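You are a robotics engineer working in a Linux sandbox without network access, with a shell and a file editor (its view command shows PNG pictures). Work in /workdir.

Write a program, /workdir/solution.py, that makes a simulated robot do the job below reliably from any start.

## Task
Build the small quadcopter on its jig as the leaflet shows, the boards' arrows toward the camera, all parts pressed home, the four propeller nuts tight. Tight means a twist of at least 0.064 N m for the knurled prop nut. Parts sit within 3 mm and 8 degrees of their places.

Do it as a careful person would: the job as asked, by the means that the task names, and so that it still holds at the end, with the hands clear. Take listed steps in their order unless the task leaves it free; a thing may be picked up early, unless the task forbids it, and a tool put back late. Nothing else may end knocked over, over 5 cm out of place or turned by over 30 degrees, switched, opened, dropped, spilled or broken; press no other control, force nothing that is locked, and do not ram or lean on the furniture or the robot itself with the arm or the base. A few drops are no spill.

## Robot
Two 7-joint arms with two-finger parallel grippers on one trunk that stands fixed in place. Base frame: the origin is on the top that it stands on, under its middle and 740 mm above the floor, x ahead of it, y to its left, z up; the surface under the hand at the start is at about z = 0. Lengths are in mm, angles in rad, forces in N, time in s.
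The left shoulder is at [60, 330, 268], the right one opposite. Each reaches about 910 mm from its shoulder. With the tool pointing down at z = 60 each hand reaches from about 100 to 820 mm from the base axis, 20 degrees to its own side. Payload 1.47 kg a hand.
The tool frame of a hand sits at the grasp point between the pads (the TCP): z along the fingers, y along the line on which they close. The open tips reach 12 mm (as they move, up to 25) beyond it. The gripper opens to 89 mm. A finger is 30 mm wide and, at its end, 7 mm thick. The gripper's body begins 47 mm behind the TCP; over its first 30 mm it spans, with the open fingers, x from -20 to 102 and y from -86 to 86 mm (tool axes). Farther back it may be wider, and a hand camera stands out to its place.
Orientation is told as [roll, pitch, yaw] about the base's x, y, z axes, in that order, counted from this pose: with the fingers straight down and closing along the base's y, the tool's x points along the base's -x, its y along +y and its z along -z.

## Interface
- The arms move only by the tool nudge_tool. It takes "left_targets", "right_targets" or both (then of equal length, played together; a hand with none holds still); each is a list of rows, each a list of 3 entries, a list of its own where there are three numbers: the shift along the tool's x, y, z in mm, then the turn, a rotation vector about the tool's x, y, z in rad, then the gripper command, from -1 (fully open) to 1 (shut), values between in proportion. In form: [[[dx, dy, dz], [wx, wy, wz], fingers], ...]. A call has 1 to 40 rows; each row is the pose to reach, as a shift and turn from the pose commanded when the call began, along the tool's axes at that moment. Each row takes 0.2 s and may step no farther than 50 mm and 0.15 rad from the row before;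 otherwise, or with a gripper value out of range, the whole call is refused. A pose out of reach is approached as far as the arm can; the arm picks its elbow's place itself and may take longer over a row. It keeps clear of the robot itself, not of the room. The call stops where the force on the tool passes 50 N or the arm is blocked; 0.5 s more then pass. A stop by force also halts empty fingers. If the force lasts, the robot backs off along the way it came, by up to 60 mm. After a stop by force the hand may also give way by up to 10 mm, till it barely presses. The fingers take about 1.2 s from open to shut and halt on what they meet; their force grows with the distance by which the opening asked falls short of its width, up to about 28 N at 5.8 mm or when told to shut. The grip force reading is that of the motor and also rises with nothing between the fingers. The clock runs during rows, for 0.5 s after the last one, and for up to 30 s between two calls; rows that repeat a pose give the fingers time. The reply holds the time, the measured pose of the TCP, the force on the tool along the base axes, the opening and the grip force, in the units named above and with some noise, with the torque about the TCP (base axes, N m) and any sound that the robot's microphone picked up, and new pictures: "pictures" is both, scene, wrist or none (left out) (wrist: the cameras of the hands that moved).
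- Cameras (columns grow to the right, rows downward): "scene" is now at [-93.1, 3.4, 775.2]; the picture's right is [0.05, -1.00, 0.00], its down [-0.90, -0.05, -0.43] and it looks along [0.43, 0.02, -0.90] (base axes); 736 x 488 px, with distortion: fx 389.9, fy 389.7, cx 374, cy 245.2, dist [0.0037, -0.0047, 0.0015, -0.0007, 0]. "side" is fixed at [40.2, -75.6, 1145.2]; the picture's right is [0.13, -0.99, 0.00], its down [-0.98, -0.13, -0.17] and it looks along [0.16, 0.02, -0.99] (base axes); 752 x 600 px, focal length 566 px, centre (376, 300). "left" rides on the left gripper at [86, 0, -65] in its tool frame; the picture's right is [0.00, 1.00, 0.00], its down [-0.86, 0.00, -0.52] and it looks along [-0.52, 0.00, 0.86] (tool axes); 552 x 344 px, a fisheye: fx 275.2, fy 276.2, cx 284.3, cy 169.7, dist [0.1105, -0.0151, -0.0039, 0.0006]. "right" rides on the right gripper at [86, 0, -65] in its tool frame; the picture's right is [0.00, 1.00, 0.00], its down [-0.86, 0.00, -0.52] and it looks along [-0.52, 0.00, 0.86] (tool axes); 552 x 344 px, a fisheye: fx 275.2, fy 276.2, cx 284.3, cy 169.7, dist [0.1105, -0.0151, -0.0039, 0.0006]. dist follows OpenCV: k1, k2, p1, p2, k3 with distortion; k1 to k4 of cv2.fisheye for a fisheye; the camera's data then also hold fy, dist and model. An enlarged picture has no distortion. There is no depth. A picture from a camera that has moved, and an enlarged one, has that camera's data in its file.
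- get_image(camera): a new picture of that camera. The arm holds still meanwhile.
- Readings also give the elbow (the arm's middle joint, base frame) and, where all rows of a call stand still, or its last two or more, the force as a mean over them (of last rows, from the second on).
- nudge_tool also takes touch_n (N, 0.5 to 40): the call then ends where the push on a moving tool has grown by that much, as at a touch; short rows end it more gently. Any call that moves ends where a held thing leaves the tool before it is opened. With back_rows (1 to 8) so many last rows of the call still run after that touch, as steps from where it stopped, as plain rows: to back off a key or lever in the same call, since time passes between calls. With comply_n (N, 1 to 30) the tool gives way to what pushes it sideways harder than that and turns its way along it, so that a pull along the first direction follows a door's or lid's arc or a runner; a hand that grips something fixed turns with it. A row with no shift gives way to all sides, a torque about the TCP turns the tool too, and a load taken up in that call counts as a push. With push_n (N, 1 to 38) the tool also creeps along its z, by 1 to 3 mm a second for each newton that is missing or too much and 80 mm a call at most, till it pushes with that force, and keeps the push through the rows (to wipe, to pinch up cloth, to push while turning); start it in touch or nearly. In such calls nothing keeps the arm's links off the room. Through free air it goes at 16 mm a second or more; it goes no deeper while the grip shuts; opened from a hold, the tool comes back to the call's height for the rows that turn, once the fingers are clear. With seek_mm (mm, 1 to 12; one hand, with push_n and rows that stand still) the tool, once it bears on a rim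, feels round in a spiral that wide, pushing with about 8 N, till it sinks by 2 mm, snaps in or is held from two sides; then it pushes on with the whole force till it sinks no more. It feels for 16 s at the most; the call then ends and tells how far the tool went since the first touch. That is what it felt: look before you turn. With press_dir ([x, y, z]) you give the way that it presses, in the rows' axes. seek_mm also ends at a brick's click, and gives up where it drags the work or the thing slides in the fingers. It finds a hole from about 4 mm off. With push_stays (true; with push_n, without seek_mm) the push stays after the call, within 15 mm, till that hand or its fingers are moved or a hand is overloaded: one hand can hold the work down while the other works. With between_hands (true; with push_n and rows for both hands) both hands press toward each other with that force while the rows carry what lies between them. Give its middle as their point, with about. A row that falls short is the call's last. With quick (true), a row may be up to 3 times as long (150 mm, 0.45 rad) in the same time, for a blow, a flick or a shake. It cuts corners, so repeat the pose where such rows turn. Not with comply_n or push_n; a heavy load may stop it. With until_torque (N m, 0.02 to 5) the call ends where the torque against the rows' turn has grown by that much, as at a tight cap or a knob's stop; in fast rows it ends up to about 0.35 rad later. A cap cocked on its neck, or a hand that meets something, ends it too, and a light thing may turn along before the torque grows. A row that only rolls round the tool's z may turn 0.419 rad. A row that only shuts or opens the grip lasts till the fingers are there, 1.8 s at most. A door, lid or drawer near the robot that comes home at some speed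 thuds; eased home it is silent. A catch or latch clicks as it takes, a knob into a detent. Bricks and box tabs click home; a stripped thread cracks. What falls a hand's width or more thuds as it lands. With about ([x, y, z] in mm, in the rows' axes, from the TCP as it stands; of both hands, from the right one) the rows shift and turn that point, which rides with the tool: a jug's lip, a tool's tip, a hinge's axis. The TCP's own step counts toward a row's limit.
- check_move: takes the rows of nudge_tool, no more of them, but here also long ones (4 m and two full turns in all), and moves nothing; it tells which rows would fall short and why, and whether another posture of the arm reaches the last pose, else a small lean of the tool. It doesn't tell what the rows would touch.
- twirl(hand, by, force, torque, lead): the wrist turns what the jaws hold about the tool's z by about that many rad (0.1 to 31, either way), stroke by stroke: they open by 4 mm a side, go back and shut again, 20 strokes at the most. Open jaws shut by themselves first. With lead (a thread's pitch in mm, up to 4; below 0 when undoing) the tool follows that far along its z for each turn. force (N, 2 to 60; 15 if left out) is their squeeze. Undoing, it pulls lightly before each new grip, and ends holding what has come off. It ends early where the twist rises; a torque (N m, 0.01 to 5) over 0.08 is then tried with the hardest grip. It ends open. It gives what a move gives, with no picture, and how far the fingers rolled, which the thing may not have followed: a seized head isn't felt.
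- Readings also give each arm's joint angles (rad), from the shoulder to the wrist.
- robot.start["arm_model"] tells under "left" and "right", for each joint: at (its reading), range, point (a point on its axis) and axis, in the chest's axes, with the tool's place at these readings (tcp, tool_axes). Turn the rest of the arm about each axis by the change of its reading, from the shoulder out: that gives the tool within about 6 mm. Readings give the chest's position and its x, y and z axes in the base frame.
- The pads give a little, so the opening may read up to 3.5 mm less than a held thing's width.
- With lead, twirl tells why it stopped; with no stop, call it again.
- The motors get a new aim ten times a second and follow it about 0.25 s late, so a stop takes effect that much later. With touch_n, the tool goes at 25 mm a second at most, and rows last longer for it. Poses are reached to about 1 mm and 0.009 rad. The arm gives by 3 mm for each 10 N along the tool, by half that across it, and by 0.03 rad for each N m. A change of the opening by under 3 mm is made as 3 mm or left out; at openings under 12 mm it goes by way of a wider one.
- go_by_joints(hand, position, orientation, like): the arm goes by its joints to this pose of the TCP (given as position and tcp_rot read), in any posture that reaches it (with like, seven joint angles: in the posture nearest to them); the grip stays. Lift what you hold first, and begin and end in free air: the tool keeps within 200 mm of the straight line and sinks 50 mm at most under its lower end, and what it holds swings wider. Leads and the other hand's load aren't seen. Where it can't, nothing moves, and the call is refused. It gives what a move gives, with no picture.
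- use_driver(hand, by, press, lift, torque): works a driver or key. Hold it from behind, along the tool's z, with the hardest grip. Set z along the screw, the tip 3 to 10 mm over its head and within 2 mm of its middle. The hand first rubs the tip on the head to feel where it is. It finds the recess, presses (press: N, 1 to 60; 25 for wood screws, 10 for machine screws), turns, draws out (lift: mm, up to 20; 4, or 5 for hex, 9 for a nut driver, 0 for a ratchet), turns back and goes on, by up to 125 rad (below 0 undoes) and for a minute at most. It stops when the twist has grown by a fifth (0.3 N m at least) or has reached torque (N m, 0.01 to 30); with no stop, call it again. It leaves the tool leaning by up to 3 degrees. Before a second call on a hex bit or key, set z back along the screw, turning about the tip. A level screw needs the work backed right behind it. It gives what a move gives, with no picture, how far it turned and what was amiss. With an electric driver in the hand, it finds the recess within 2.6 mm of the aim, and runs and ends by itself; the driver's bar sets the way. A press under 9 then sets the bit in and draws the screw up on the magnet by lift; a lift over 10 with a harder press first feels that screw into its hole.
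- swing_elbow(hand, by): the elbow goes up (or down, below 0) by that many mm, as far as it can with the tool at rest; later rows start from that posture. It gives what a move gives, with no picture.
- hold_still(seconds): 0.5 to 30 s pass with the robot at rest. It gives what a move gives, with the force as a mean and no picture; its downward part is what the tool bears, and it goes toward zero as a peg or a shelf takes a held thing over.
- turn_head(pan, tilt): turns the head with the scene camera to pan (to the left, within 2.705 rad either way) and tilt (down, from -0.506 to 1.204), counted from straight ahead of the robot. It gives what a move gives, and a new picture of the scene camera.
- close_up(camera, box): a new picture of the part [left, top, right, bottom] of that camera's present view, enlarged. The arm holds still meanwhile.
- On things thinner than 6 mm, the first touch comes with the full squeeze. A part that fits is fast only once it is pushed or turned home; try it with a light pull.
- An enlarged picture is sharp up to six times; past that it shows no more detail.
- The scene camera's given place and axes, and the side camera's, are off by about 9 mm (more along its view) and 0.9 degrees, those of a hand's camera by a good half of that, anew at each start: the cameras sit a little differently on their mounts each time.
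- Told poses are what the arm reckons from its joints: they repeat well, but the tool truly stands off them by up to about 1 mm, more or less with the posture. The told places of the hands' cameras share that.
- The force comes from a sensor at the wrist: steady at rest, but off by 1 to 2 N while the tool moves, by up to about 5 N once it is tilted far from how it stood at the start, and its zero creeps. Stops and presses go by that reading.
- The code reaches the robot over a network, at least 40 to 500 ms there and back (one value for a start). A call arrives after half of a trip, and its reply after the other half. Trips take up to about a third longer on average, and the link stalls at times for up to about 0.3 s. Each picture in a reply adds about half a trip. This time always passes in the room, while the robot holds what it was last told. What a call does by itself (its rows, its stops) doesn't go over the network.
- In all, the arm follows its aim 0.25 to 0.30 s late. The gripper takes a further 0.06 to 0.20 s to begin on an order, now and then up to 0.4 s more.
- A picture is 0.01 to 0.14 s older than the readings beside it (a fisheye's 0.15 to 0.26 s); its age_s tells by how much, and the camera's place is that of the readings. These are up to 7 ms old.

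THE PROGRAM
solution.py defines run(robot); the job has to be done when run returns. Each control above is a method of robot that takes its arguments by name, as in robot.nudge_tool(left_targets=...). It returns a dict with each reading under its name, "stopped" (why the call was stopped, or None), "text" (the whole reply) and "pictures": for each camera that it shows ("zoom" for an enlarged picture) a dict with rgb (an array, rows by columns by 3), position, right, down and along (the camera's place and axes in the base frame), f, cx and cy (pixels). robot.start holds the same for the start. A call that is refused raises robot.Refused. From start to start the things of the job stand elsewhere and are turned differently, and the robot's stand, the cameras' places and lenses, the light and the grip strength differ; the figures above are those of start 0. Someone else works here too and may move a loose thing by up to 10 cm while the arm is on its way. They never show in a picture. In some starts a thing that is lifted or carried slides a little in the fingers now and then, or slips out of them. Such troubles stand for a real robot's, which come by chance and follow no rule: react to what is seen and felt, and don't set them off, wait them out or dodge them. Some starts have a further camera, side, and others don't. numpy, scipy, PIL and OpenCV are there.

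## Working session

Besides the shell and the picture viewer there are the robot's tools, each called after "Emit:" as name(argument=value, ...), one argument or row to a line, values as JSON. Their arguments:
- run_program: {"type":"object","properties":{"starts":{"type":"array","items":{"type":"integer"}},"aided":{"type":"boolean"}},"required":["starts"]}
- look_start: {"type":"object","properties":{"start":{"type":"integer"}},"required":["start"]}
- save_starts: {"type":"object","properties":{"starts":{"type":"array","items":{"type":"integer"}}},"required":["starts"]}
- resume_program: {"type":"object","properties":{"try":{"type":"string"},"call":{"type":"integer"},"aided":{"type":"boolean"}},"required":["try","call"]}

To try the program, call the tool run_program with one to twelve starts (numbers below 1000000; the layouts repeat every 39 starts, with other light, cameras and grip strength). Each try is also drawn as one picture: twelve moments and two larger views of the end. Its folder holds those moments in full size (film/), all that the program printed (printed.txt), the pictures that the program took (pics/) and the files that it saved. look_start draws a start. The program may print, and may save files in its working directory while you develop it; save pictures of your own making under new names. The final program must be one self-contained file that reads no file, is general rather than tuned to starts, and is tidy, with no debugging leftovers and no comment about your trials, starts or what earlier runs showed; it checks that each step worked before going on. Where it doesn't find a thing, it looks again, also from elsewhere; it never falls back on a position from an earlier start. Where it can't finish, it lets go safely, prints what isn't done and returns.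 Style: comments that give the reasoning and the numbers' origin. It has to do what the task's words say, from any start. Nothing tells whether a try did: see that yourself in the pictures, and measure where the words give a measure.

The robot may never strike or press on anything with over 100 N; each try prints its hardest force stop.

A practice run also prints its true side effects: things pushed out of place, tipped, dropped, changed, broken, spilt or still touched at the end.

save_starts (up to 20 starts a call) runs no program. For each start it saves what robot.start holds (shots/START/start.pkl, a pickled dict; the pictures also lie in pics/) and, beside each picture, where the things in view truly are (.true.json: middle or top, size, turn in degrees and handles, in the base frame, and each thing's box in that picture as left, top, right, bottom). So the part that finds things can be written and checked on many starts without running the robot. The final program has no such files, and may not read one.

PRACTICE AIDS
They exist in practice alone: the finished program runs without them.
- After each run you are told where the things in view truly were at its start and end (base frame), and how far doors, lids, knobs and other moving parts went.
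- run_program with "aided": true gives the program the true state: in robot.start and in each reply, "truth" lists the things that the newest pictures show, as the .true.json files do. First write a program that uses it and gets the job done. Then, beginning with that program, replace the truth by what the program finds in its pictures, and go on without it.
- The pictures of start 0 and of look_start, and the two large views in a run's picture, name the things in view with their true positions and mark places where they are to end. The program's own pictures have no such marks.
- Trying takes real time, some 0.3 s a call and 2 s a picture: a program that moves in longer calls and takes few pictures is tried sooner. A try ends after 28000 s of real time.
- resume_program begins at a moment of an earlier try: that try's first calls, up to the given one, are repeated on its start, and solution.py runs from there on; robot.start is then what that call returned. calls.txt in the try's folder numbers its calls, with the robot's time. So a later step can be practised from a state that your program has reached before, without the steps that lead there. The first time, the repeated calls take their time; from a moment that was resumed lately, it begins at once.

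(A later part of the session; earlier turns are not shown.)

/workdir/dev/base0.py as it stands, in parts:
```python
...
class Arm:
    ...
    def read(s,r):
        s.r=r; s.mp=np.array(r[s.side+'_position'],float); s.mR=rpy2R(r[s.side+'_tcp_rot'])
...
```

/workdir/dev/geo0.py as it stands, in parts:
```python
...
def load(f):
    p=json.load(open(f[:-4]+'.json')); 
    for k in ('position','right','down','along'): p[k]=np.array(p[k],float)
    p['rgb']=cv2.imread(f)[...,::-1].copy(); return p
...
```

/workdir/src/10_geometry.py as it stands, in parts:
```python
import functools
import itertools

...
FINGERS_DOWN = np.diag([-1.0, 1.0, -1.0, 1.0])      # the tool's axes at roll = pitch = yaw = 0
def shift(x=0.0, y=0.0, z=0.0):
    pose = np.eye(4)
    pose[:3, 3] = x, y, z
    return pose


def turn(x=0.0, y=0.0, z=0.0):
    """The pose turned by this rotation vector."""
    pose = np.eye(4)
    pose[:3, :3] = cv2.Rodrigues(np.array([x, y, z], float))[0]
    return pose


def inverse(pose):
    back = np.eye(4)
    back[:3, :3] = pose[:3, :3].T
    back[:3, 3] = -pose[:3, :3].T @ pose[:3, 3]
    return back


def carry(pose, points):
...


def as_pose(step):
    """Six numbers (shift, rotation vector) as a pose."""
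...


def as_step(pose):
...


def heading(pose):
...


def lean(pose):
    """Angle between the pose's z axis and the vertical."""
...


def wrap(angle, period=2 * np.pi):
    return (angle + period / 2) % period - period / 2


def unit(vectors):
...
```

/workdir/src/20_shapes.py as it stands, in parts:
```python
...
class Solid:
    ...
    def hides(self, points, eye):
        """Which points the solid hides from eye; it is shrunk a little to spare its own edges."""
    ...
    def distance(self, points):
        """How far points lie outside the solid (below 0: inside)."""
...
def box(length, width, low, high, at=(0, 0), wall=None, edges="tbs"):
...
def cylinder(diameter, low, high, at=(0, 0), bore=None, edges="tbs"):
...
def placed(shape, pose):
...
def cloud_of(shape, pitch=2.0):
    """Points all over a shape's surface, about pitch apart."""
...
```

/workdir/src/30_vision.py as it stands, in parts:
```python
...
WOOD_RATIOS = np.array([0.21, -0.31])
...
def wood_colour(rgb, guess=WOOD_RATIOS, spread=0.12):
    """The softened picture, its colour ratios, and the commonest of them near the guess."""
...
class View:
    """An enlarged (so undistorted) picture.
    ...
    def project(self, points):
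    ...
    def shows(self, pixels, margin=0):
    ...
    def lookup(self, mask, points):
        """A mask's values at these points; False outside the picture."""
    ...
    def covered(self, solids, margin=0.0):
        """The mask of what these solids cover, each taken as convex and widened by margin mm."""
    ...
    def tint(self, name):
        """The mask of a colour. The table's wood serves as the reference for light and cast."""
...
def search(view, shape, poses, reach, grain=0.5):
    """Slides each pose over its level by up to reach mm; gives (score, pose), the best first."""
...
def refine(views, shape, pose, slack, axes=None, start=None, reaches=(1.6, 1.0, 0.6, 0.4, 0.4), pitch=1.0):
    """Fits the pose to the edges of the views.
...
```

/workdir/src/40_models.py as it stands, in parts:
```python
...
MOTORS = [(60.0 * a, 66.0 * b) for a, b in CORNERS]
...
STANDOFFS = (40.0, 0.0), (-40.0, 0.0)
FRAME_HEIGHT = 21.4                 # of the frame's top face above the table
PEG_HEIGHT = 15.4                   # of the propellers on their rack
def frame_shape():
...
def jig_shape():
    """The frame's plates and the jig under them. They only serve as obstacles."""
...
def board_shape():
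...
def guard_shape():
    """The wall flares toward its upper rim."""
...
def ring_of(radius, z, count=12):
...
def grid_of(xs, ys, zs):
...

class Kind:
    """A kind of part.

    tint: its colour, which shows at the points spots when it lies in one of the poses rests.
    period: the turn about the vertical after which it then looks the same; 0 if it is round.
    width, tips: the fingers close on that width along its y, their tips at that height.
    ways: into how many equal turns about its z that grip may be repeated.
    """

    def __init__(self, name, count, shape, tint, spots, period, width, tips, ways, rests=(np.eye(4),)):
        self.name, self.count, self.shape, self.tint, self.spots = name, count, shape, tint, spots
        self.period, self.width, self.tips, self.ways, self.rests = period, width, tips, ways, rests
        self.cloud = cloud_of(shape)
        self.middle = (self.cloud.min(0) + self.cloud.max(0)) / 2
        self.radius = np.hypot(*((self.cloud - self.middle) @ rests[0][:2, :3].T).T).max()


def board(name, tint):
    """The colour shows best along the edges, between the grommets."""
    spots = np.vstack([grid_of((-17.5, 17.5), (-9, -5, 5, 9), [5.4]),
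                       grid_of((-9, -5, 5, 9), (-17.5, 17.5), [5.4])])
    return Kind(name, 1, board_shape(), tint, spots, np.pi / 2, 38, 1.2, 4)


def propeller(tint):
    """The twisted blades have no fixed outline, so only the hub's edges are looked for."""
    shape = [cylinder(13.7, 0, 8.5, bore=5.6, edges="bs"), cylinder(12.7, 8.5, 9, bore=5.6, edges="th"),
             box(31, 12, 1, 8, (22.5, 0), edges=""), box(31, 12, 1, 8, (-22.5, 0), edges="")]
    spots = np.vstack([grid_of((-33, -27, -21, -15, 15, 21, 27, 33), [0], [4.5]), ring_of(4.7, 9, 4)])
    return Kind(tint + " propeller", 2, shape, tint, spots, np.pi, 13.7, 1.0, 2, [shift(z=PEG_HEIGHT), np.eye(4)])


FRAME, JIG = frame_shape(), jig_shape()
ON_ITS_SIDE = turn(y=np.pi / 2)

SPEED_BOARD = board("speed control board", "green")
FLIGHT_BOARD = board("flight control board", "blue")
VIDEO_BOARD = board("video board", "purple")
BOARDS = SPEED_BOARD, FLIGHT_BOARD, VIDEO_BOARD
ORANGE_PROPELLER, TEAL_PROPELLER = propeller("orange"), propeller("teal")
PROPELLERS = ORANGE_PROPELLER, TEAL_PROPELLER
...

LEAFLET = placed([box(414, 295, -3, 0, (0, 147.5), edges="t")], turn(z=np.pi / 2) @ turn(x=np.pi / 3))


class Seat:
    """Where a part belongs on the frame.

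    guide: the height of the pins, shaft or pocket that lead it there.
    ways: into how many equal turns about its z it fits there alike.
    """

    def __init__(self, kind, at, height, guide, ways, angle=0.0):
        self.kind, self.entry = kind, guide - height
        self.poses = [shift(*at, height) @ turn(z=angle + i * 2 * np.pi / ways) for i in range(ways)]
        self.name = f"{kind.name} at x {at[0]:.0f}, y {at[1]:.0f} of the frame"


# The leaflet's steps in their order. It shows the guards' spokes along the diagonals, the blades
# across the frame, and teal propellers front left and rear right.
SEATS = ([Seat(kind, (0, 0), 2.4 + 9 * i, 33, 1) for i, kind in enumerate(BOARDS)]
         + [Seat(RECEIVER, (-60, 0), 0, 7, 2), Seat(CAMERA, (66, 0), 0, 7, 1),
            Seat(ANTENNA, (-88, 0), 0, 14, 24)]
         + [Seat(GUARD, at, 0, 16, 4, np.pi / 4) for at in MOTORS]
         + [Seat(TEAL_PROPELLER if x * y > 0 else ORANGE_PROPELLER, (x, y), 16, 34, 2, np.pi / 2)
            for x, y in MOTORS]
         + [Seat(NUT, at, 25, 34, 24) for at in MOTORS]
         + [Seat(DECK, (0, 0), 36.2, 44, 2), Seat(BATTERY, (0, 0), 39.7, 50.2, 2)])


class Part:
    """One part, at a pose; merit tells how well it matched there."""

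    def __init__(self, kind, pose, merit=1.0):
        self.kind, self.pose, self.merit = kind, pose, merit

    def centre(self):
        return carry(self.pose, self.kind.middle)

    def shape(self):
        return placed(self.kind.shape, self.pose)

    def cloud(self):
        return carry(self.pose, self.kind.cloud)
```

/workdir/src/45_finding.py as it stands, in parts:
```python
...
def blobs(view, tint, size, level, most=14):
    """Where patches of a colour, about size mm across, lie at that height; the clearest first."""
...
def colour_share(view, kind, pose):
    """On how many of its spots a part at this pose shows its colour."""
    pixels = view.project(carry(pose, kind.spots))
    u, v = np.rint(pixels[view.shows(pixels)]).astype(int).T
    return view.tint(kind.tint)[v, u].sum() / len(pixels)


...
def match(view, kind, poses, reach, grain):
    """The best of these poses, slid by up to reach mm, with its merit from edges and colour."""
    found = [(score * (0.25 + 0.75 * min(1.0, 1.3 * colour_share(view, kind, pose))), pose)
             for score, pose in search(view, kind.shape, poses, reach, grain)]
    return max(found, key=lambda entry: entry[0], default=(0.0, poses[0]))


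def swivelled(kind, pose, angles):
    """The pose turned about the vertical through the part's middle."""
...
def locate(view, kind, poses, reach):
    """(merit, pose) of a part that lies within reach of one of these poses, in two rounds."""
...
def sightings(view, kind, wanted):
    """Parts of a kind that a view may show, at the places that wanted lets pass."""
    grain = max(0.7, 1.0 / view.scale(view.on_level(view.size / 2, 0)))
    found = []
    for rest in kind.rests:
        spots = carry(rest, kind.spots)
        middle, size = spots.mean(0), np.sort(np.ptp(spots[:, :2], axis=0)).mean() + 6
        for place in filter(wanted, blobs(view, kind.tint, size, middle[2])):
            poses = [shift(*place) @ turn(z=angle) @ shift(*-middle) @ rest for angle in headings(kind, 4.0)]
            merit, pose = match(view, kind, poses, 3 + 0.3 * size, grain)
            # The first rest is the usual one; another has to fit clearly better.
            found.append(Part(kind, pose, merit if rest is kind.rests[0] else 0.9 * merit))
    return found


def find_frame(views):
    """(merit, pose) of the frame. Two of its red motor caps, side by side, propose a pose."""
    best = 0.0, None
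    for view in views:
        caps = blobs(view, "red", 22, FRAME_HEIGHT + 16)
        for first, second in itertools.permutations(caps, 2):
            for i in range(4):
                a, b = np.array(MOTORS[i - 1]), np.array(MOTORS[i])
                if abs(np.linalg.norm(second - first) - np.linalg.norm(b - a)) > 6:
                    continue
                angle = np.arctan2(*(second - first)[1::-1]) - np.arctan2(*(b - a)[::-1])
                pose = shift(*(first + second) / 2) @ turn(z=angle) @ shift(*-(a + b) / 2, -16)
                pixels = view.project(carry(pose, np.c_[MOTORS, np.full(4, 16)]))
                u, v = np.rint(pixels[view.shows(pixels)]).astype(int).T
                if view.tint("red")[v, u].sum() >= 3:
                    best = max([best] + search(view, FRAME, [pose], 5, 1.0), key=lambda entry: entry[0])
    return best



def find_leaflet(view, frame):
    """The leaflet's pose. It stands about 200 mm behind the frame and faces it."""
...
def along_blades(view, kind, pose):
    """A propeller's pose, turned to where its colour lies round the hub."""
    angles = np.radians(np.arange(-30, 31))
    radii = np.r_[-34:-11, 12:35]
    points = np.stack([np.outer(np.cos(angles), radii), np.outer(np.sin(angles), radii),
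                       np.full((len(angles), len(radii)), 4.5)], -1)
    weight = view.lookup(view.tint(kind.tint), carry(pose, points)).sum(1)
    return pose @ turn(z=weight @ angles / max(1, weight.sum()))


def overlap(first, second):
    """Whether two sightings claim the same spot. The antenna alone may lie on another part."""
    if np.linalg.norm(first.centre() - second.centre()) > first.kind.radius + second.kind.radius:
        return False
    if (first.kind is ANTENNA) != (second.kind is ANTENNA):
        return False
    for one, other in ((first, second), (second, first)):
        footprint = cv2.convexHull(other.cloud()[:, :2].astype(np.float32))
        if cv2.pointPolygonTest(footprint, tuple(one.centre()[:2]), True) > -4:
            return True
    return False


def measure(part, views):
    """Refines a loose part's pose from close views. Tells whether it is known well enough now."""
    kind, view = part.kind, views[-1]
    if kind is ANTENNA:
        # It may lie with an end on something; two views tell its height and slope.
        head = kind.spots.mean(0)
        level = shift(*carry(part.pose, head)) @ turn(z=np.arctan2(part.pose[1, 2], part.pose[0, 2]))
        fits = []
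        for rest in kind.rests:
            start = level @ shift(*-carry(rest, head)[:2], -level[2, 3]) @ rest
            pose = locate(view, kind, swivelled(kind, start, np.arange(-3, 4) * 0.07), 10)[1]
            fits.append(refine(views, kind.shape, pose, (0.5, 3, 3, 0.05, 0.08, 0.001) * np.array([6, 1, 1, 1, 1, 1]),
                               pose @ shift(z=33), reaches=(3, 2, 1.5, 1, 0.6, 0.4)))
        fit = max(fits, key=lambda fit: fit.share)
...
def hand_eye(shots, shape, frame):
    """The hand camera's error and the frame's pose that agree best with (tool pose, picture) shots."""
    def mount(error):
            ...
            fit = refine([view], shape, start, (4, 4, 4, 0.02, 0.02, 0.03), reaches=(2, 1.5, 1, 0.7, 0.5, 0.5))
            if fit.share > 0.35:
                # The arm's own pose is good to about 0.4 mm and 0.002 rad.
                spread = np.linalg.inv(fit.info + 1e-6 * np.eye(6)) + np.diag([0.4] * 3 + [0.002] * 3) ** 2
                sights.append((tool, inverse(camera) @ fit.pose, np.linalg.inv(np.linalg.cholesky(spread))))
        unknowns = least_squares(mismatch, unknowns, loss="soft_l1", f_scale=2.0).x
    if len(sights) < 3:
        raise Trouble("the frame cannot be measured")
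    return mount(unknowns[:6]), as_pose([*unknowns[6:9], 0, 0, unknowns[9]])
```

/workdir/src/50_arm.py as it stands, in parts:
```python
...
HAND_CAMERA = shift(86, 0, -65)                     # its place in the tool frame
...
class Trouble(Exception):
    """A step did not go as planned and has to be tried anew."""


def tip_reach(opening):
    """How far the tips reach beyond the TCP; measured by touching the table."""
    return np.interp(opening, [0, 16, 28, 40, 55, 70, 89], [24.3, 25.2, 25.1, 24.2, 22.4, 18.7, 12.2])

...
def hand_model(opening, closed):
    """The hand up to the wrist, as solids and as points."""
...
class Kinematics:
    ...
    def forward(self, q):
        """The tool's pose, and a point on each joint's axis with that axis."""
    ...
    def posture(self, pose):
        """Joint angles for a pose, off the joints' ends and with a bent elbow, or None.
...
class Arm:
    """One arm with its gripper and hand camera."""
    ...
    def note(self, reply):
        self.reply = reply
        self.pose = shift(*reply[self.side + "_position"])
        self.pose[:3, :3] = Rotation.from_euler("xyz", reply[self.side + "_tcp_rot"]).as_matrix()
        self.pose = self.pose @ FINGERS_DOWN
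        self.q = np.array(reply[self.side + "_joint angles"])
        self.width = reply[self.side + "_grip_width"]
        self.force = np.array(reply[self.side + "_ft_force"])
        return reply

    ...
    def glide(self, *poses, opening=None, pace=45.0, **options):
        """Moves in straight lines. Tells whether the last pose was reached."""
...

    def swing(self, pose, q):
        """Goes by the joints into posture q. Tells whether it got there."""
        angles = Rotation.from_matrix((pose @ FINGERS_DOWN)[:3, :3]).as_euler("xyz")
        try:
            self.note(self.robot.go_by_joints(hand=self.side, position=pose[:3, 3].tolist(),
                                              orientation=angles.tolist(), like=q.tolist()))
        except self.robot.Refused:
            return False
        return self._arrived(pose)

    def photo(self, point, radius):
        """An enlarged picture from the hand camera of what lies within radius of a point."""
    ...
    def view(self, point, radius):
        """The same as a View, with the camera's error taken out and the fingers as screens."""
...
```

```bash
cd /workdir && cp -r src src_v1 && python3 - <<'E'
p='src/40_models.py'; s=open(p).read()
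a=s.index('class Kind:'); b=s.index('LEAFLET = ')
s=s[:a]+'''class Kind:
    """A kind of part.

    colours: names of colours, each with the points where it shows; the first is the plainest.
    rests: the poses in which it may lie, the usual one first.
    period: the turn about the vertical after which it then looks the same; 0 if it is round.
    sides: (turn about its z, width there) for each way in which the fingers can close on it.
    tips: the height of the fingertips in such a grip.
    press: (opening, height) of the fingertips that press it till it snaps in, if it does.
    """

    def __init__(self, name, shape, colours, period, sides, tips, press=None, rests=(np.eye(4),)):
        self.name, self.shape, self.colours, self.rests, self.period = name, shape, colours, rests, period
        self.sides, self.tips, self.press = sides, tips, press
        self.cloud = cloud_of(shape)
        self.middle = (self.cloud.min(0) + self.cloud.max(0)) / 2
        self.radius = np.hypot(*((self.cloud - self.middle) @ rests[0][:2, :3].T).T).max()


def all_round(width, ways):
    return [(way * 2 * np.pi / ways, width) for way in range(ways)]


def board(name, colour):
    """The colour shows best along the edges, between the grommets."""
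    spots = np.vstack([grid_of((-17.5, 17.5), (-9, -5, 5, 9), [5.4]),
                       grid_of((-9, -5, 5, 9), (-17.5, 17.5), [5.4])])
    return Kind(name, board_shape(), {colour: spots}, np.pi / 2, all_round(38, 4), 1.2)


def propeller(colour):
    """The twisted blades have no fixed outline, so only the hub's edges are looked for."""
    shape = [cylinder(13.7, 0, 8.5, bore=5.6, edges="bs"), cylinder(12.7, 8.5, 9, bore=5.6, edges="th"),
             box(31, 12, 1, 8, (22.5, 0), edges=""), box(31, 12, 1, 8, (-22.5, 0), edges="")]
    spots = np.vstack([grid_of((-33, -27, -21, -15, 15, 21, 27, 33), [0], [4.5]), ring_of(4.7, 9, 4)])
    return Kind(colour + " propeller", shape, {colour: spots}, np.pi, all_round(13.7, 2), 1.0,
                rests=[shift(z=PEG_HEIGHT), np.eye(4)])


FRAME, JIG = frame_shape(), jig_shape()
ON_ITS_SIDE = turn(y=np.pi / 2)

BOARDS = board("speed control board", "green"), board("flight control board", "blue"), board("video board", "purple")
PROPELLERS = ORANGE_PROPELLER, TEAL_PROPELLER = propeller("orange"), propeller("teal")
CAMERA = Kind(
    "camera",
    [box(19, 19, 0, 20.6)]
    + placed([cylinder(12, 9.5, 17.5), cylinder(10, 17, 18.5, edges="t")], shift(z=13.5) @ ON_ITS_SIDE),
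    {"red": grid_of((-6, 0, 6), (-6, 0, 6), [20.6])},
    2 * np.pi, all_round(19, 2), 10.0, press=(0, 20.6))
RECEIVER = Kind(
    "receiver",
    [box(12, 18, 0, 18)],
    {"pale": grid_of([-4], (-6, 0, 6), (5, 10, 15))},
    np.pi, all_round(18, 2), 9.0, press=(0, 18), rests=[shift(z=6) @ ON_ITS_SIDE, np.eye(4)])
ANTENNA = Kind(
    "antenna",
    [cylinder(6.5, 0.5, 14.6, edges="bs"), cylinder(12, 15.2, 26.8), cylinder(4, 26.8, 51, edges="s"),
     cylinder(16.6, 53.1, 63.3), cylinder(10.6, 50.5, 66, edges="t")],
    {"green": grid_of([-7], (-4, 0, 4), (55, 58, 61)), "black": grid_of([-3], (-2.5, 2.5), (19, 23))},
    2 * np.pi, all_round(16.6, 24), 50.0, press=(0, 66),
    rests=[shift(z=z) @ turn(y=np.radians(angle)) for z, angle in ((4.6, 86), (3.4, 75), (13, 94), (13, 86))])
GUARD = Kind(
    "guard",
    guard_shape(),
    {"dark": np.vstack([ring_of(43.5, 30), ring_of(13.2, 12, 8)])},
    np.pi / 2, all_round(28.6, 24), 4.0, press=(0, 3))         # the fingers shut on its hub, over the spokes
NUT = Kind(
    "nut",
    [cylinder(16.3, 3, 14, bore=5.6, edges="tbsh"), cylinder(10, 0, 14, bore=5.6, edges="h")],
    {"pale": ring_of(5.5, 14, 8)},
    0, all_round(16.3, 24), 3.0)
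DECK = Kind(
    "deck",
    [box(98.2, 36, 0, 3.5), box(66, 36, 3.5, 14, wall=1.55, edges="tbsh")]
    + [cylinder(8, 0, 3.5, at, 5.9, "h") for at in STANDOFFS],
    {"yellow": np.vstack([grid_of((-27, -9, 9, 27), (-17, 17), [13.5]), grid_of((-32, 32), (-8, 8), [13.5])])},
    np.pi, all_round(36, 2), 1.5, press=(27, 14))               # one fingertip on each wall of its pocket
BATTERY = Kind(
    "battery",
    [box(60, 30, 0, 22.9, edges="bs"), box(58.7, 30, 22, 23, edges="t"), box(48.9, 29.9, 22, 23, edges="t")],
    {"pale": grid_of((-20, -10, 0, 10, 20), (-10, 10), [23]), "dark": grid_of((-27, 27), (-9, 0, 9), [23])},
    np.pi, all_round(30, 2) + [(np.pi / 2, 60), (-np.pi / 2, 60)], 13.0, press=(0, 23))
KINDS = (*BOARDS, *PROPELLERS, CAMERA, RECEIVER, ANTENNA, GUARD, NUT, DECK, BATTERY)

'''+s[b:]
s=s.replace('''    """One part, at a pose; merit tells how well it matched there."""

    def __init__(self, kind, pose, merit=1.0):
        self.kind, self.pose, self.merit = kind, pose, merit
''','''    """One part, at a pose; merit tells how well it matched there."""

    def __init__(self, kind, pose, merit=1.0):
        self.kind, self.pose, self.merit = kind, pose, merit
        self.measured = False               # whether the pose comes from close views
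''')
open(p,'w').write(s)

p='src/45_finding.py'; s=open(p).read()
s=s.replace('''    """On how many of its spots a part at this pose shows its colour."""
    pixels = view.project(carry(pose, kind.spots))
    u, v = np.rint(pixels[view.shows(pixels)]).astype(int).T
    return view.tint(kind.tint)[v, u].sum() / len(pixels)
''','''    """How fully a part at this pose shows its colours; three of four spots count as all."""
    return np.prod([min(1.0, 1.3 * view.lookup(view.tint(colour), carry(pose, spots)).mean())
                    for colour, spots in kind.colours.items()])
''')
s=s.replace("(0.25 + 0.75 * min(1.0, 1.3 * colour_share(view, kind, pose)))","(0.25 + 0.75 * colour_share(view, kind, pose))")
s=s.replace('''    found = []
    for rest in kind.rests:
        spots = carry(rest, kind.spots)
''','''    (colour, marks), found = next(iter(kind.colours.items())), []
    for rest in kind.rests:
        spots = carry(rest, marks)
''').replace("blobs(view, kind.tint, size, middle[2])","blobs(view, colour, size, middle[2])")
s=s.replace("weight = view.lookup(view.tint(kind.tint), carry(pose, points)).sum(1)","weight = view.lookup(view.tint(*kind.colours), carry(pose, points)).sum(1)")
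s=s.replace("head = kind.spots.mean(0)",'head = kind.colours["green"].mean(0)')
s=s.replace("    return best\n\n\n\ndef find_leaflet","    return best\n\n\ndef find_leaflet")
open(p,'w').write(s)
E
grep -n "\.tint\b\|\.spots\|\.width\|\.ways\|\.count" src/4*.py; ls runs/007_start0/pics runs/010_start4/pics | head -50
```

```text
src/45_finding.py:9:    mask = cv2.blur(view.tint(tint).astype(np.float32), (shrink, shrink))[::shrink, ::shrink]
src/45_finding.py:19:    return np.prod([min(1.0, 1.3 * view.lookup(view.tint(colour), carry(pose, spots)).mean())
src/45_finding.py:78:                if view.tint("red")[v, u].sum() >= 3:
src/45_finding.py:126:    weight = view.lookup(view.tint(*kind.colours), carry(pose, points)).sum(1)
runs/007_start0/pics:
000_left.json
000_left.png
000_right.json
000_right.png
000_scene.json
000_scene.png
000_side.json
000_side.png
005_scene.json
005_scene.png
006_zoom.json
006_zoom.png
007_zoom.json
007_zoom.png
008_zoom.json
008_zoom.png
009_zoom.json
009_zoom.png

runs/010_start4/pics:
000_left.json
000_left.png
000_right.json
000_right.png
000_scene.json
000_scene.png
000_side.json
000_side.png
005_scene.json
005_scene.png
006_zoom.json
006_zoom.png
007_zoom.json
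007_zoom.png
008_zoom.json
008_zoom.png
009_zoom.json
009_zoom.png
010_zoom.json
010_zoom.png
011_zoom.json
011_zoom.png
012_zoom.json
012_zoom.png
013_zoom.json
013_zoom.png
015_zoom.json
015_zoom.png
016_zoom.json
```

```bash
cd /workdir && python3 - <<'E'
p='src/10_geometry.py'; s=open(p).read()
s=s.replace("import functools\n","import collections\nimport functools\n")
s=s.replace('''def wrap(angle''','''def levelled(tool):
    """The orientation with the fingers straight down that closes the same way as this tool."""
    return turn(z=np.arctan2(-tool[0, 1], tool[1, 1])) @ FINGERS_DOWN


def wrap(angle''')
open(p,'w').write(s)

p='src/30_vision.py'; s=open(p).read()
s=s.rstrip('\n')+'''


def best_fit(view, shape, poses, reach, slack, axes=None):
    """The fit from the first pose if it convinces; else the best from all, each slid by up to reach.

    One picture hardly tells a shift along its sight, so a fit has to earn each millimetre that
    it lies from the first pose, a sideways one more than one in height.
    """
    def worth(fit):
        x, y, z = (fit.pose - poses[0])[:3, 3]
        return fit.share - 0.04 * np.hypot(x, y) - 0.015 * abs(z)

    fits = [refine([view], shape, poses[0], slack, axes)]
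    if fits[0].share < 0.75:
        starts = search(view, shape, poses[:1], reach, 0.3) + search(view, shape, poses[1:] or poses, reach, 0.3)[:4]
        fits += [refine([view], shape, start, slack, axes) for _, start in starts]
    return max(fits, key=worth)


'''
open(p,'w').write(s)

p='src/40_models.py'; s=open(p).read()
a=s.index('class Seat:'); b=s.index('class Part:')
s=s[:a]+'''class Seat:
    """Where a part belongs on the frame.

    guide: the height of the pins, shaft or pocket that lead it there.
    ways: into how many equal turns about its z it fits there alike, counted from angle.
    push: the force with which it is led down in the fingers.
    let_go: how far above its place it may be when they open.
    rest: how far above its place it then stands. A catch holds it 1.4 mm up till it is pressed.
    aside: how far along the frame from its middle it is pressed.
    """

    def __init__(self, kind, at, height, guide, ways, angle=0.0, push=14, let_go=3.0, rest=0.0, aside=0.0):
        self.kind, self.entry, self.push, self.let_go, self.aside = kind, guide - height, push, let_go, aside
        self.rest = 1.4 if kind.press else rest
        self.poses = [shift(*at, height) @ turn(z=angle + i * 2 * np.pi / ways) for i in range(ways)]
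        self.name = f"{kind.name} at x {at[0]:.0f}, y {at[1]:.0f} of the frame"


# The leaflet's steps in their order. It shows the guards' spokes along the diagonals, the blades
# across the frame, and teal propellers front left and rear right.
SEATS = [
    *(Seat(kind, (0, 0), 2.4 + 9 * i, 33, 1) for i, kind in enumerate(BOARDS)),
    # Over the receiver's middle the shut fingers would graze the rear standoff.
    Seat(RECEIVER, (-60, 0), 0, 7, 2, aside=-4),
    Seat(CAMERA, (66, 0), 0, 7, 1),
    # The antenna hangs in slanted fingers, where a harder push would swing it.
    Seat(ANTENNA, (-88, 0), 0, 14, 24, push=8),
    # A guard that is pushed over its motor's edge cocks and wedges; let go there, it slides down.
    *(Seat(GUARD, at, 0, 16, 4, np.pi / 4, push=4, let_go=16.5) for at in MOTORS),
    *(Seat(TEAL_PROPELLER if x * y > 0 else ORANGE_PROPELLER, (x, y), 16, 34, 2, np.pi / 2) for x, y in MOTORS),
    # A nut drops onto its thread six turns above its place.
    *(Seat(NUT, at, 25, 34, 24, push=10, let_go=8.2, rest=4.8) for at in MOTORS),
    Seat(DECK, (0, 0), 36.2, 44, 2),
    Seat(BATTERY, (0, 0), 39.7, 50.2, 2),
]


'''+s[b:]
open(p,'w').write(s)

p='src/45_finding.py'; s=open(p).read()
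s=s.replace('''    if np.linalg.norm(first.centre() - second.centre()) > first.kind.radius + second.kind.radius:
        return False
    if (first.kind is ANTENNA) != (second.kind is ANTENNA):
        return False
''','''    apart = np.linalg.norm(first.centre() - second.centre())
    if apart > first.kind.radius + second.kind.radius or (first.kind is ANTENNA) != (second.kind is ANTENNA):
        return False
    if first.kind is second.kind and apart < 0.7 * first.kind.radius:
        return True
''')
s=s.replace('''    """(merit, pose) of the frame. Two of its red motor caps, side by side, propose a pose."""
    best = 0.0, None
    for view in views:
        caps = blobs(view, "red", 22, FRAME_HEIGHT + 16)
        for first, second in itertools.permutations(caps, 2):
            for i in range(4):
                a, b = np.array(MOTORS[i - 1]), np.array(MOTORS[i])
                if abs(np.linalg.norm(second - first) - np.linalg.norm(b - a)) > 6:
                    continue
                angle = np.arctan2(*(second - first)[1::-1]) - np.arctan2(*(b - a)[::-1])
                pose = shift(*(first + second) / 2) @ turn(z=angle) @ shift(*-(a + b) / 2, -16)
                pixels = view.project(carry(pose, np.c_[MOTORS, np.full(4, 16)]))
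                u, v = np.rint(pixels[view.shows(pixels)]).astype(int).T
                if view.tint("red")[v, u].sum() >= 3:
                    best = max([best] + search(view, FRAME, [pose], 5, 1.0), key=lambda entry: entry[0])
    return best
''','''    """(merit, pose) of the frame. Two of its red motor caps, side by side, propose a pose.

    From afar its two ends look alike, so the pose is given with x toward the robot.
    """
    best = 0.0, None
    caps = blobs(view, "red", 22, FRAME_HEIGHT + 16)
    for (first, second), i in itertools.product(itertools.permutations(caps, 2), range(4)):
        a, b = np.array(MOTORS[i - 1]), np.array(MOTORS[i])
        if abs(np.linalg.norm(second - first) - np.linalg.norm(b - a)) > 6:
            continue
        angle = np.arctan2(*(second - first)[1::-1]) - np.arctan2(*(b - a)[::-1])
        pose = shift(*(first + second) / 2) @ turn(z=angle) @ shift(*-(a + b) / 2, -16)
        if view.lookup(view.tint("red"), carry(pose, np.c_[MOTORS, np.full(4, 16)])).sum() >= 3:
            best = max([best] + search(view, FRAME, [pose], 5, 1.0), key=lambda entry: entry[0])
    merit, pose = best
    return merit, (pose if pose is None or pose[0, 0] < 0 else pose @ turn(z=np.pi))
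''').replace("def find_frame(views):","def find_frame(view):")
s=s.replace('''    return mount(unknowns[:6]), as_pose([*unknowns[6:9], 0, 0, unknowns[9]])
''','''    frame, error = as_pose([*unknowns[6:9], 0, 0, unknowns[9]]), mount(unknowns[:6])
    # These close views also tell the frame's front from its rear.
    views = [View(picture, tool @ error @ inverse(tool)) for tool, picture in shots]
    return error, max(frame, frame @ turn(z=np.pi),
                      key=lambda pose: sum(search(view, shape, [pose], 1)[0][0] for view in views))
''')
open(p,'w').write(s)

p='src/50_arm.py'; s=open(p).read()
s=s.replace('''        self.force = np.array(reply[self.side + "_ft_force"])
''','''        self.squeeze = reply[self.side + "_gripper_force"]
        self.twist = reply[self.side + "_wrist_torque"][2]
''')
s=s.replace('''    def swing(self, pose, q):''','''    def lowest(self):
        """The height of the fingers' lowest corner."""
        return carry(self.aim, hand_model(round(self.opening), round(self.opening))[1])[:, 2].min()

    def heard_snap(self):
        return "heard: snap" in self.reply["text"]

    def twirl(self, **options):
        """Turns what is between the fingers. Tells whether its twist ended that."""
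        self.note(self.robot.twirl(hand=self.side, **options))
        self.aim, self.opening = self.pose, self.width
        return "twist" in (self.reply["stopped"] or "")

    def swing(self, pose, q):''')
open(p,'w').write(s)
E
cat > src/55_room.py <<'E'
# ---------------------------------------------------------------------------------------------
# What stands where, and how near a hand would come to it.
# ---------------------------------------------------------------------------------------------

TALLEST_LOOSE = 32          # a guard
TALLEST_NEAR = 90           # the boxes by the leaflet (80) and the finished quadcopter (88)

# The workplace round the jig, x toward the robot and y to its right. The table's edge lies 395 mm
# before the jig and the wall as far behind it. The neighbouring places begin 450 mm to its left
# and 570 mm to its right, and their charts, 260 mm tall, a little farther out.
WORKPLACE = np.array([[-320, -460], [390, 560]])
BOUNDS = [box(200, 4000, 0, 2000, (-480, 0)), box(500, 1000, 0, 275, (-200, -1045)),
          box(400, 1000, 0, 275, (-300, 1085))]


class Room:
    """The jig's surroundings. place is the frame's rough pose with x toward the robot."""

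    def __init__(self, place, leaflet, bases):
        self.frame = place
        self.table = place @ shift(z=-FRAME_HEIGHT)
        self.loose = []                     # Parts on the table
        self.mounted = []                   # Parts on the frame, in the frame's own axes
        self.rack = {}                      # solids under the propellers that were seen on pegs
        self.leaflet = placed(LEAFLET, leaflet)
        self.robot = [box(60, 44, 0, 330)]  # the head's post, and the arms up to their shoulders
        for base in bases:
            self.robot += [cylinder(130, 0, 200, base[:2]), cylinder(200, 200, 340, base[:2])]
        self.tall = self.leaflet + self.robot + placed(BOUNDS, self.table)
        self.fixed_cloud = cloud_of(FRAME + JIG)
        self.overviews, self.last_sight = [], None

    def add(self, part):
        self.loose.append(part)
        if part.kind in PROPELLERS and part.pose[2, 3] > PEG_HEIGHT - 3 and part.merit > 0.5:
            self.rack[tuple(np.rint(part.pose[:2, 3] / 25))] = cylinder(92, 0, 8.5, part.pose[:2, 3])

    def assembly(self):
        """The frame with what is mounted, in its own axes."""
        return FRAME + [solid for part in self.mounted for solid in part.shape()]

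    def on_table(self, points):
        """Which points lie where a part of the kit could."""
        local = carry(inverse(self.table), points)[:, :2]
        inside = np.all((local > WORKPLACE[0]) & (local < WORKPLACE[1]), axis=1)
        return inside & (np.min([solid.distance(points) for solid in self.robot], axis=0) > 5)

    def table_points(self, pitch):
        points = carry(self.table, grid_of(*(np.arange(*span, pitch) for span in WORKPLACE.T), [0]))
        return points[self.on_table(points)]

    def wanting(self):
        """The kinds of which fewer have been seen than are still needed."""
        needed = collections.Counter(seat.kind for seat in SEATS)
        needed -= collections.Counter(part.kind for part in self.mounted + self.loose if part.merit > 0.55)
        return list(needed)

    def cloud_near(self, point, without=()):
        """Points on all low things that a hand at this point could meet."""
        clouds = [carry(self.frame, cloud) for cloud in [self.fixed_cloud] + [p.cloud() for p in self.mounted]]
        clouds += [part.cloud() for part in self.loose if part not in without]
        clouds += [cloud_of([solid], 5) for solid in self.rack.values()]
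        points = np.vstack(clouds)
        # The hand widens upward, so tall things count from farther off.
        return points[np.hypot(*(points - point)[:, :2].T) < 70 + 2.5 * points[:, 2]]

    def masked(self, view):
        """Where a view shows the quadcopter, its jig, the leaflet or the fingers."""
        return view.covered(placed(self.assembly() + JIG, self.frame) + self.leaflet + view.screens, 1)

    @staticmethod
    def bare(view):
        return cv2.morphologyEx(view.tint("wood").astype(np.uint8), cv2.MORPH_CLOSE, np.ones((5, 5))) > 0

    def known(self, view):
        """Where a view shows bare table, the rack or a loose part that has been found."""
        solids = [solid for part in self.loose for solid in part.shape()]
        return self.bare(view) | view.covered(solids + list(self.rack.values()), 3)

    def sight(self, view):
        """A view with the masks of where it shows nothing unknown, and where it is blocked."""
        fixed = view.covered(placed(self.assembly() + JIG, self.frame) + self.leaflet, 3)
        return view, self.known(view) | fixed, view.covered(view.screens, 2)

    def seen_free(self, points):
        """Which points a camera has looked through. For low ones the newest sight decides."""
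        free = np.zeros(len(points), bool)
        for view, clear, _ in self.overviews:
            free |= view.lookup(clear, points)
        if self.last_sight:
            view, clear, hidden = self.last_sight
            free &= ~view.lookup(~hidden, points) | (points[:, 2] > TALLEST_LOOSE)
            free |= view.lookup(clear & ~hidden, points)
        return free

    def gap_to_tall(self, points):
        return min(solid.distance(points).min() for solid in self.tall)

    def clearance(self, points):
        """How far these points of a hand and its load are from all that they could meet in passing."""
        return min(points[:, 2].min() - TALLEST_NEAR + 5, self.gap_to_tall(points))

    def risk(self, tool, opening, closed, cloud):
        """What it costs to have the hand at this pose among the points of cloud; inf: it would hit."""
        solids, points = hand_model(opening, closed)
        points, cloud = carry(tool, points), carry(inverse(tool), cloud)
        near = np.inf
        if points[:, 2].min() < 0:
            return np.inf
        for solid in solids:
            close = cloud[np.abs(cloud[:, 2] - solid.pose[2, 3]) < np.linalg.norm(solid.half) + 10]
            near = min(near, solid.distance(close).min(initial=np.inf))
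            if near < 0.6:
                return np.inf
        far = self.gap_to_tall(points)
        if far < 6:
            return np.inf
        unseen = ~self.seen_free(points[points[:, 2] < TALLEST_NEAR])
        return 10 * np.exp(-near / 2.5) + 10 * np.exp(-far / 15) + 0.1 * unseen.sum()


E
cat > src/58_moving.py <<'E'
# ---------------------------------------------------------------------------------------------
# Getting about. One arm works at a time, while the other waits aside.
# ---------------------------------------------------------------------------------------------

class Mover:
    def __init__(self, robot):
        self.arms = [Arm(robot, "left"), Arm(robot, "right")]
        self.active = None                  # the arm that is not parked
        self.room = None                    # known after the first look round
        self.failed = []                    # (arm, tool pose) that turned out not to work

    @staticmethod
    def parking(arm):
        """A pose high up beside the robot, out of the head's sight and the other arm's way."""
        side = np.sign(arm.kin.base[1])
        return shift(*(arm.kin.base + [-34, 430 * side, 400])) @ turn(z=0.05 * side) @ FINGERS_DOWN

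    def use(self, arm):
        """Makes this the working arm (or none) and parks the other."""
        if self.active not in (None, arm):
            self.travel(self.active, self.parking(self.active))
        self.active = arm

    @staticmethod
    def hand_points(arm, load=None):
        """Points on the hand and on its load, in the tool frame."""
        points = hand_model(10 * int(arm.opening / 10 + 1), 20)[1][::2]
        return points if load is None else np.vstack([points, load[::4]])

    def lifted(self, arm, tool, load=None):
        """The pose above this one at which hand and load pass over all low things."""
        lowest = carry(tool, self.hand_points(arm, load))[:, 2].min()
        return shift(z=max(0.0, TALLEST_NEAR + 13 - lowest)) @ tool

    def workable(self, arm, tool):
        """Whether the arm can take this pose and rise from it."""
        for other, pose in self.failed:
            if (other is arm and np.linalg.norm((pose - tool)[:2, 3]) < 30
                    and np.linalg.norm(as_step(inverse(pose) @ tool)[3:]) < 0.5):
                return False
        return all(arm.kin.posture(pose) is not None for pose in (tool, self.lifted(arm, tool)))

    def arm_cost(self, arm, tool):
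        """Changing arms and long turns take time; the ends of the reach and the other arm cramp it."""
        cost = 0.3 * abs(wrap(heading(tool) - heading(arm.aim))) if arm is self.active else 4
        for other in self.arms:
            reach = np.hypot(*(tool[:3, 3] - other.kin.base)[:2])
            cost += max(0, 250 - reach) / 20 + max(0, reach - 620) / 25 if other is arm else max(0, 260 - reach) / 8
        return cost

    @staticmethod
    def routes(arm, goal):
        """Ways to a goal as lists of poses: the direct one, then ever higher ones, also drawn in."""
        def drawn_in(pose):
            out = (pose[:3, 3] - arm.kin.base) * [1, 1, 0]
            return shift(*(380 * unit(out) - out)) @ pose

        yield [goal]
        for height in (190, 260, 340, 410):
            first, last = (shift(z=max(0.0, height - pose[2, 3])) @ pose for pose in (arm.aim, goal))
            yield from ([last, goal], [first, goal], [first, last, goal], [first, drawn_in(first), last, goal],
                        [first, drawn_in(last), last, goal], [first, drawn_in(first), drawn_in(last), last, goal])

    def legs(self, arm, route, points, least):
        """(pose, posture) for each leg of a route, or None if it passes nearer to something than least.

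        Short and upright legs go in a straight line and have no posture; the others go by the joints.
        """
        legs, here, now = [], arm.aim, arm.q
        shares = np.linspace(0.06, 0.94, 12)
        for pose in route:
            way, step, q = (pose - here)[:3, 3], as_step(inverse(here) @ pose), arm.kin.posture(pose)
            if q is None:
                return None
            straight = np.linalg.norm(way[:2]) < 70 and np.linalg.norm(step[3:]) < 0.3 and abs(q[6] - now[6]) < 1.5
            passed = (here @ as_pose(share * step) if straight else arm.kin.forward(now + share * (q - now))[0]
                      for share in shares)
            if any(self.room.clearance(carry(tool, points)) < least for tool in passed):
                return None
            if np.abs(step).max() > 1e-3:
                legs.append((pose, None if straight else q))
            here, now = pose, q
        return legs

    def travel(self, arm, goal, load=None):
        """Lifts the hand and brings it to a pose in free air."""
        start = self.lifted(arm, arm.aim, load)
        if start[2, 3] > arm.aim[2, 3] + 6 and not arm.glide(start, pace=30):
            raise Trouble(f"the {arm.side} hand was stopped on its way up")
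        points = self.hand_points(arm, load)
        # Where start or goal lie close to something, the way need not keep farther off than they do.
        least = min([8] + [self.room.clearance(carry(pose, points)) - 3 for pose in (arm.aim, goal)])
        plans = (self.legs(arm, route, points, least) for route in self.routes(arm, goal))
        for legs in itertools.islice((legs for legs in plans if legs is not None), 3):
            if all(arm.glide(pose) if q is None else arm.swing(pose, q) for pose, q in legs):
                return
            if arm.reply["stopped"]:
                break
        self.failed.append((arm, goal))
        raise Trouble(f"the {arm.side} hand did not get through")


E
cat > src/60_seeing.py <<'E'
# ---------------------------------------------------------------------------------------------
# Looking: the head's camera finds things, the hands' cameras measure them.
# ---------------------------------------------------------------------------------------------

LEAST_MERIT = 0.3           # true parts match with 0.4 to 0.9, most chance likenesses with less
LOOK_HEIGHT = 135           # of the TCP for a look from above


class Lookout:
    """Keeps the Room up to date."""

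    def __init__(self, robot, mover):
        self.robot, self.mover, self.room = robot, mover, None
        self.head_view = None
        self.scene_correction, self.scene_wood = np.eye(4), WOOD_RATIOS
        self.unexplored = np.zeros((0, 3))  # points of the table that no camera has made out
        self.dismissed = []                 # sightings of the head that a close look did not bear out
        self.outdated = False               # whether something went missing since the head last looked

    # The first look round

    def scene_tiles(self, points, count):
        """count by count overlapping enlargements of where the head sees these points."""
        pixels = self.head_view.project(points)
        low, high = np.clip([pixels.min(0), pixels.max(0)], 0, self.head_view.size)
        step = (high - low) / (count + 0.25)
        corners = (low + step * index for index in itertools.product(range(count), repeat=2))
        boxes = (np.r_[corner, np.minimum(corner + 1.25 * step, high)] for corner in corners)
        return [self.robot.close_up(camera="scene", box=box.tolist())["pictures"]["zoom"] for box in boxes]

    def spot_frame(self):
        """Finds the frame with the head's camera, turning the head if need be; gives pose and picture."""
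        pan, tilt = self.robot.start["head pan, tilt"]
        for more_pan, more_tilt in ((0, 0), (0, -0.25), (0.6, -0.1), (-0.6, -0.1)):
            picture = self.robot.turn_head(pan=pan + more_pan, tilt=tilt + more_tilt)["pictures"]["scene"]
            self.scene_wood = wood_colour(picture["rgb"])[2]
            self.head_view = View(picture, wood=self.scene_wood)
            doubled = dict(picture, rgb=cv2.resize(picture["rgb"], None, fx=2, fy=2, interpolation=cv2.INTER_CUBIC),
                           **{key: 2 * picture[key] for key in ("f", "cx", "cy")})
            rough = find_frame(View(doubled, wood=self.scene_wood))[1]
            if rough is not None:
                picture, = self.scene_tiles(carry(rough, ring_of(140, 0)), 1)
                merit, frame = find_frame(View(picture, wood=self.scene_wood))
                if merit > LEAST_MERIT:
                    return frame, picture
        raise Trouble("the frame is not to be seen")

    def survey(self):
        """Finds the frame, the leaflet and the parts."""
        mover = self.mover
        for arm in mover.arms:
            # The hands start high up, so they can swing aside at once.
            arm.swing(mover.parking(arm), arm.kin.posture(mover.parking(arm)))
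        rough, picture = self.spot_frame()
        leaflet = find_leaflet(self.head_view, rough)
        self.room = mover.room = Room(rough, leaflet, [arm.kin.base for arm in mover.arms])
        for arm in mover.arms:
            mover.travel(arm, mover.parking(arm))
        tiles = self.scene_tiles(self.room.table_points(40), 3)
        self.take_up(min(mover.arms, key=lambda arm: mover.arm_cost(arm, rough)))
        # The frame as the hand measured it tells how the head's camera is off.
        view, frame = View(picture), self.room.frame
        start = rough if frame[0, 0] < 0 else rough @ turn(z=np.pi)
        seen = refine([view], FRAME, frame, (6, 6, 9, 0.012, 0.012, 0.012), view.pose, start, (3, 2, 1.5, 1, 1, 0.7))
        self.scene_correction = frame @ inverse(seen.pose)
        self.take_in_scene(tiles)

    def take_up(self, arm):
        """Makes this the working arm. The first time, finds how its camera sits, and the frame.

        Four pictures with the hand turned tell the two apart.
        """
        self.mover.use(arm)
        if arm.frame is not None:
            return
        frame, shots = self.room.frame, []
        away = np.arctan2(*(frame[:3, 3] - arm.kin.base)[1::-1])
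        for angle, aside in ((-2.3, 35), (-0.8, -35), (0.8, 35), (2.3, -35)):
            for nearer in (0, 50, 100):
                tool = (shift(frame[0, 3], frame[1, 3], 160) @ turn(z=away) @ shift(-nearer, aside)
                        @ turn(z=angle + np.pi) @ FINGERS_DOWN)
                if self.mover.workable(arm, tool):
                    self.mover.travel(arm, tool)
                    shots.append((arm.pose, arm.photo(frame[:3, 3], 120)))
                    break
        arm.mount, arm.frame = hand_eye(shots, self.room.assembly(), frame)
        arm.wood = np.median([wood_colour(picture["rgb"])[2] for _, picture in shots], axis=0)
        self.room.frame = arm.frame

    # Keeping track of the loose parts

    def take_in(self, views, kinds, barred=()):
        """Looks for these kinds in the views, and forgets parts that are not where they were."""
        room, found, shown = self.room, [], []
        masks = [room.masked(view) for view in views]
        for (view, masked), part in itertools.product(zip(views, masks), room.loose):
            if view.lookup(~masked, part.cloud()[::10]).mean() > 0.8:
                merit, pose = locate(view, part.kind, swivelled(part.kind, part.pose, (-0.1, 0, 0.1)), 12)
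                found.append(Part(part.kind, pose, merit))
                shown.append(part)
        room.loose = [part for part in room.loose if part not in shown]
        for kind in [kind for kind in KINDS if kind in kinds or any(p.kind is kind and p.merit < 0.5 for p in found)]:
            for view, masked in zip(views, masks):
                found += sightings(view, kind, lambda points: room.on_table(points) & ~view.lookup(masked, points))
        # A large part that convinces goes first, since a patch on it may look like a small one.
        for part in sorted(found, key=lambda part: -part.merit - (part.merit > 0.5 and part.kind.radius > 25)):
            rivals = room.loose + [other for other in barred if other.kind is part.kind]
            if part.merit > LEAST_MERIT and not any(overlap(part, other) for other in rivals):
                room.add(part)

    def take_in_scene(self, tiles):
        room = self.room
        views = [View(picture, self.scene_correction, wood=self.scene_wood) for picture in tiles]
        self.take_in(views, KINDS, self.dismissed)
        room.overviews, room.last_sight = [room.sight(view) for view in views], None
        points = room.table_points(12)
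        self.unexplored = points[~np.any([view.lookup(room.known(view), points) for view in views], axis=0)]
        self.outdated = False

    def look_down_on(self, point, dislike=lambda direction, slant: 0.0, height=LOOK_HEIGHT):
        """Brings a hand camera over a point and gives its arm.

        dislike rates the direction from the point to the camera and how slanted the sight is.
        """
        mover, options = self.mover, []
        for arm, yaw, back in itertools.product(mover.arms, np.arange(16) * np.pi / 8, (0, 60, -50, 125)):
            tool = shift(point[0], point[1], height) @ turn(z=yaw) @ FINGERS_DOWN @ shift(back)
            slant = np.arctan2(86 + back, height + 65)
            options.append((mover.arm_cost(arm, tool) + abs(back) / 40 + dislike(yaw + np.pi, slant), arm, tool))
        possible = ((arm, tool) for _, arm, tool in sorted(options, key=lambda option: option[0])
                    if self.room.clearance(carry(tool, mover.hand_points(arm))) > 15
                    and not any(solid.hides(np.array([point]), carry(tool, HAND_CAMERA[:3, 3]))[0]
                                for solid in self.room.tall)
                    and mover.workable(arm, tool))
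        for arm, tool in itertools.islice(possible, 4):
            try:
                self.take_up(arm)
                mover.travel(arm, tool)
                return arm
            except Trouble as trouble:
                print(f"Trying another view: {trouble}.")
        raise Trouble("no hand camera gets there")

    def look_round(self, arm, point, radius, kind):
        view = arm.view(point, radius)
        self.take_in([view], [kind] + self.room.wanting())
        self.room.last_sight = self.room.sight(view)

    def explore(self, kind):
        """Looks with a hand at the largest patch of table, near the jig, that has not been made out."""
        points = self.unexplored
        near = spatial.KDTree(points).query_ball_point(points, 90)
        best = np.argmax([len(patch) for patch in near] - np.linalg.norm(points - self.room.frame[:3, 3], axis=1) / 5)
        self.unexplored = np.delete(points, near[best], axis=0)
        try:
            self.look_round(self.look_down_on(points[best], height=220), points[best], 140, kind)
        except Trouble as trouble:
            print(f"A patch of the table stays unseen: {trouble}.")

    def find(self, kind):
        """A loose part of this kind. If none is known, looks again with the head and then the hands."""
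        mover, rescans = self.mover, 0
        while not any(part.kind is kind for part in self.room.loose):
            if len(self.unexplored) and not self.outdated:
                self.explore(kind)
            elif rescans < 2:
                mover.use(None)
                self.take_in_scene(self.scene_tiles(self.room.table_points(40), 3))
                rescans += 1
            else:
                raise Hopeless(f"no {kind.name} is to be seen")
        return min((part for part in self.room.loose if part.kind is kind),
                   key=lambda part: mover.arm_cost(mover.active or mover.arms[0], part.pose)
                   - 100 * min(part.merit, 0.55))

    def examine(self, part):
        """Measures a loose part and its surroundings from close by; gives it as it is now."""
        if part.measured:
            return part
        kind, place = part.kind, part.centre()
        try:
            arm = self.look_down_on(place, self.dislike_for(part, []))
            self.look_round(arm, place, 110, kind)
            found = [other for other in self.room.loose
                     if other.kind is kind and other.merit > 0.42 and np.linalg.norm(other.centre() - place) < 25]
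            if not found:
                raise Trouble(f"the {kind.name} is not where it was seen")
            part, views = found[0], []
            for _ in range(4):
                if views:
                    arm = self.look_down_on(part.centre(), self.dislike_for(part, views))
                views.append(arm.view(part.centre(), kind.radius + 10))
                if measure(part, views):
                    part.measured = True
                    return part
            raise Trouble(f"the {kind.name} cannot be made out")
        except Trouble:
            self.dismissed.append(part)
            self.room.loose = [other for other in self.room.loose if other.kind is not kind or not overlap(other, part)]
            self.outdated |= part.merit > 0.5
            raise

    @staticmethod
    def dislike_for(part, views):
        """Another look should come from another side; the receiver's LED shows in a slanted one."""
        earlier = [np.arctan2(*(view.eye - part.centre())[1::-1]) for view in views]
        face = np.arctan2(part.pose[1, 1], part.pose[0, 1])

        def dislike(direction, slant):
            cost = sum(4 * np.cos(direction - other) for other in earlier)
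            if part.kind is RECEIVER and lean(part.pose) > 1:
                cost += 4 * abs(np.cos(2 * (direction - face))) + 10 * abs(slant - 0.65)
            return cost
        return dislike


E
python3 - <<'E'
p='/workdir/src/45_finding.py'; s=open(p).read()
s=s.replace('''        for place in filter(wanted, blobs(view, colour, size, middle[2])):
''','''        places = blobs(view, colour, size, middle[2])
        for place in places[wanted(places)]:
''')
open(p,'w').write(s)
p='/workdir/src/50_arm.py'; s=open(p).read()
s=s.replace('''    """A step did not go as planned and has to be tried anew."""
''','''    """A step did not go as planned and has to be tried anew."""


class Hopeless(Exception):
    """A step cannot be done."""
''')
open(p,'w').write(s)
E
```

```text
(no output)
```

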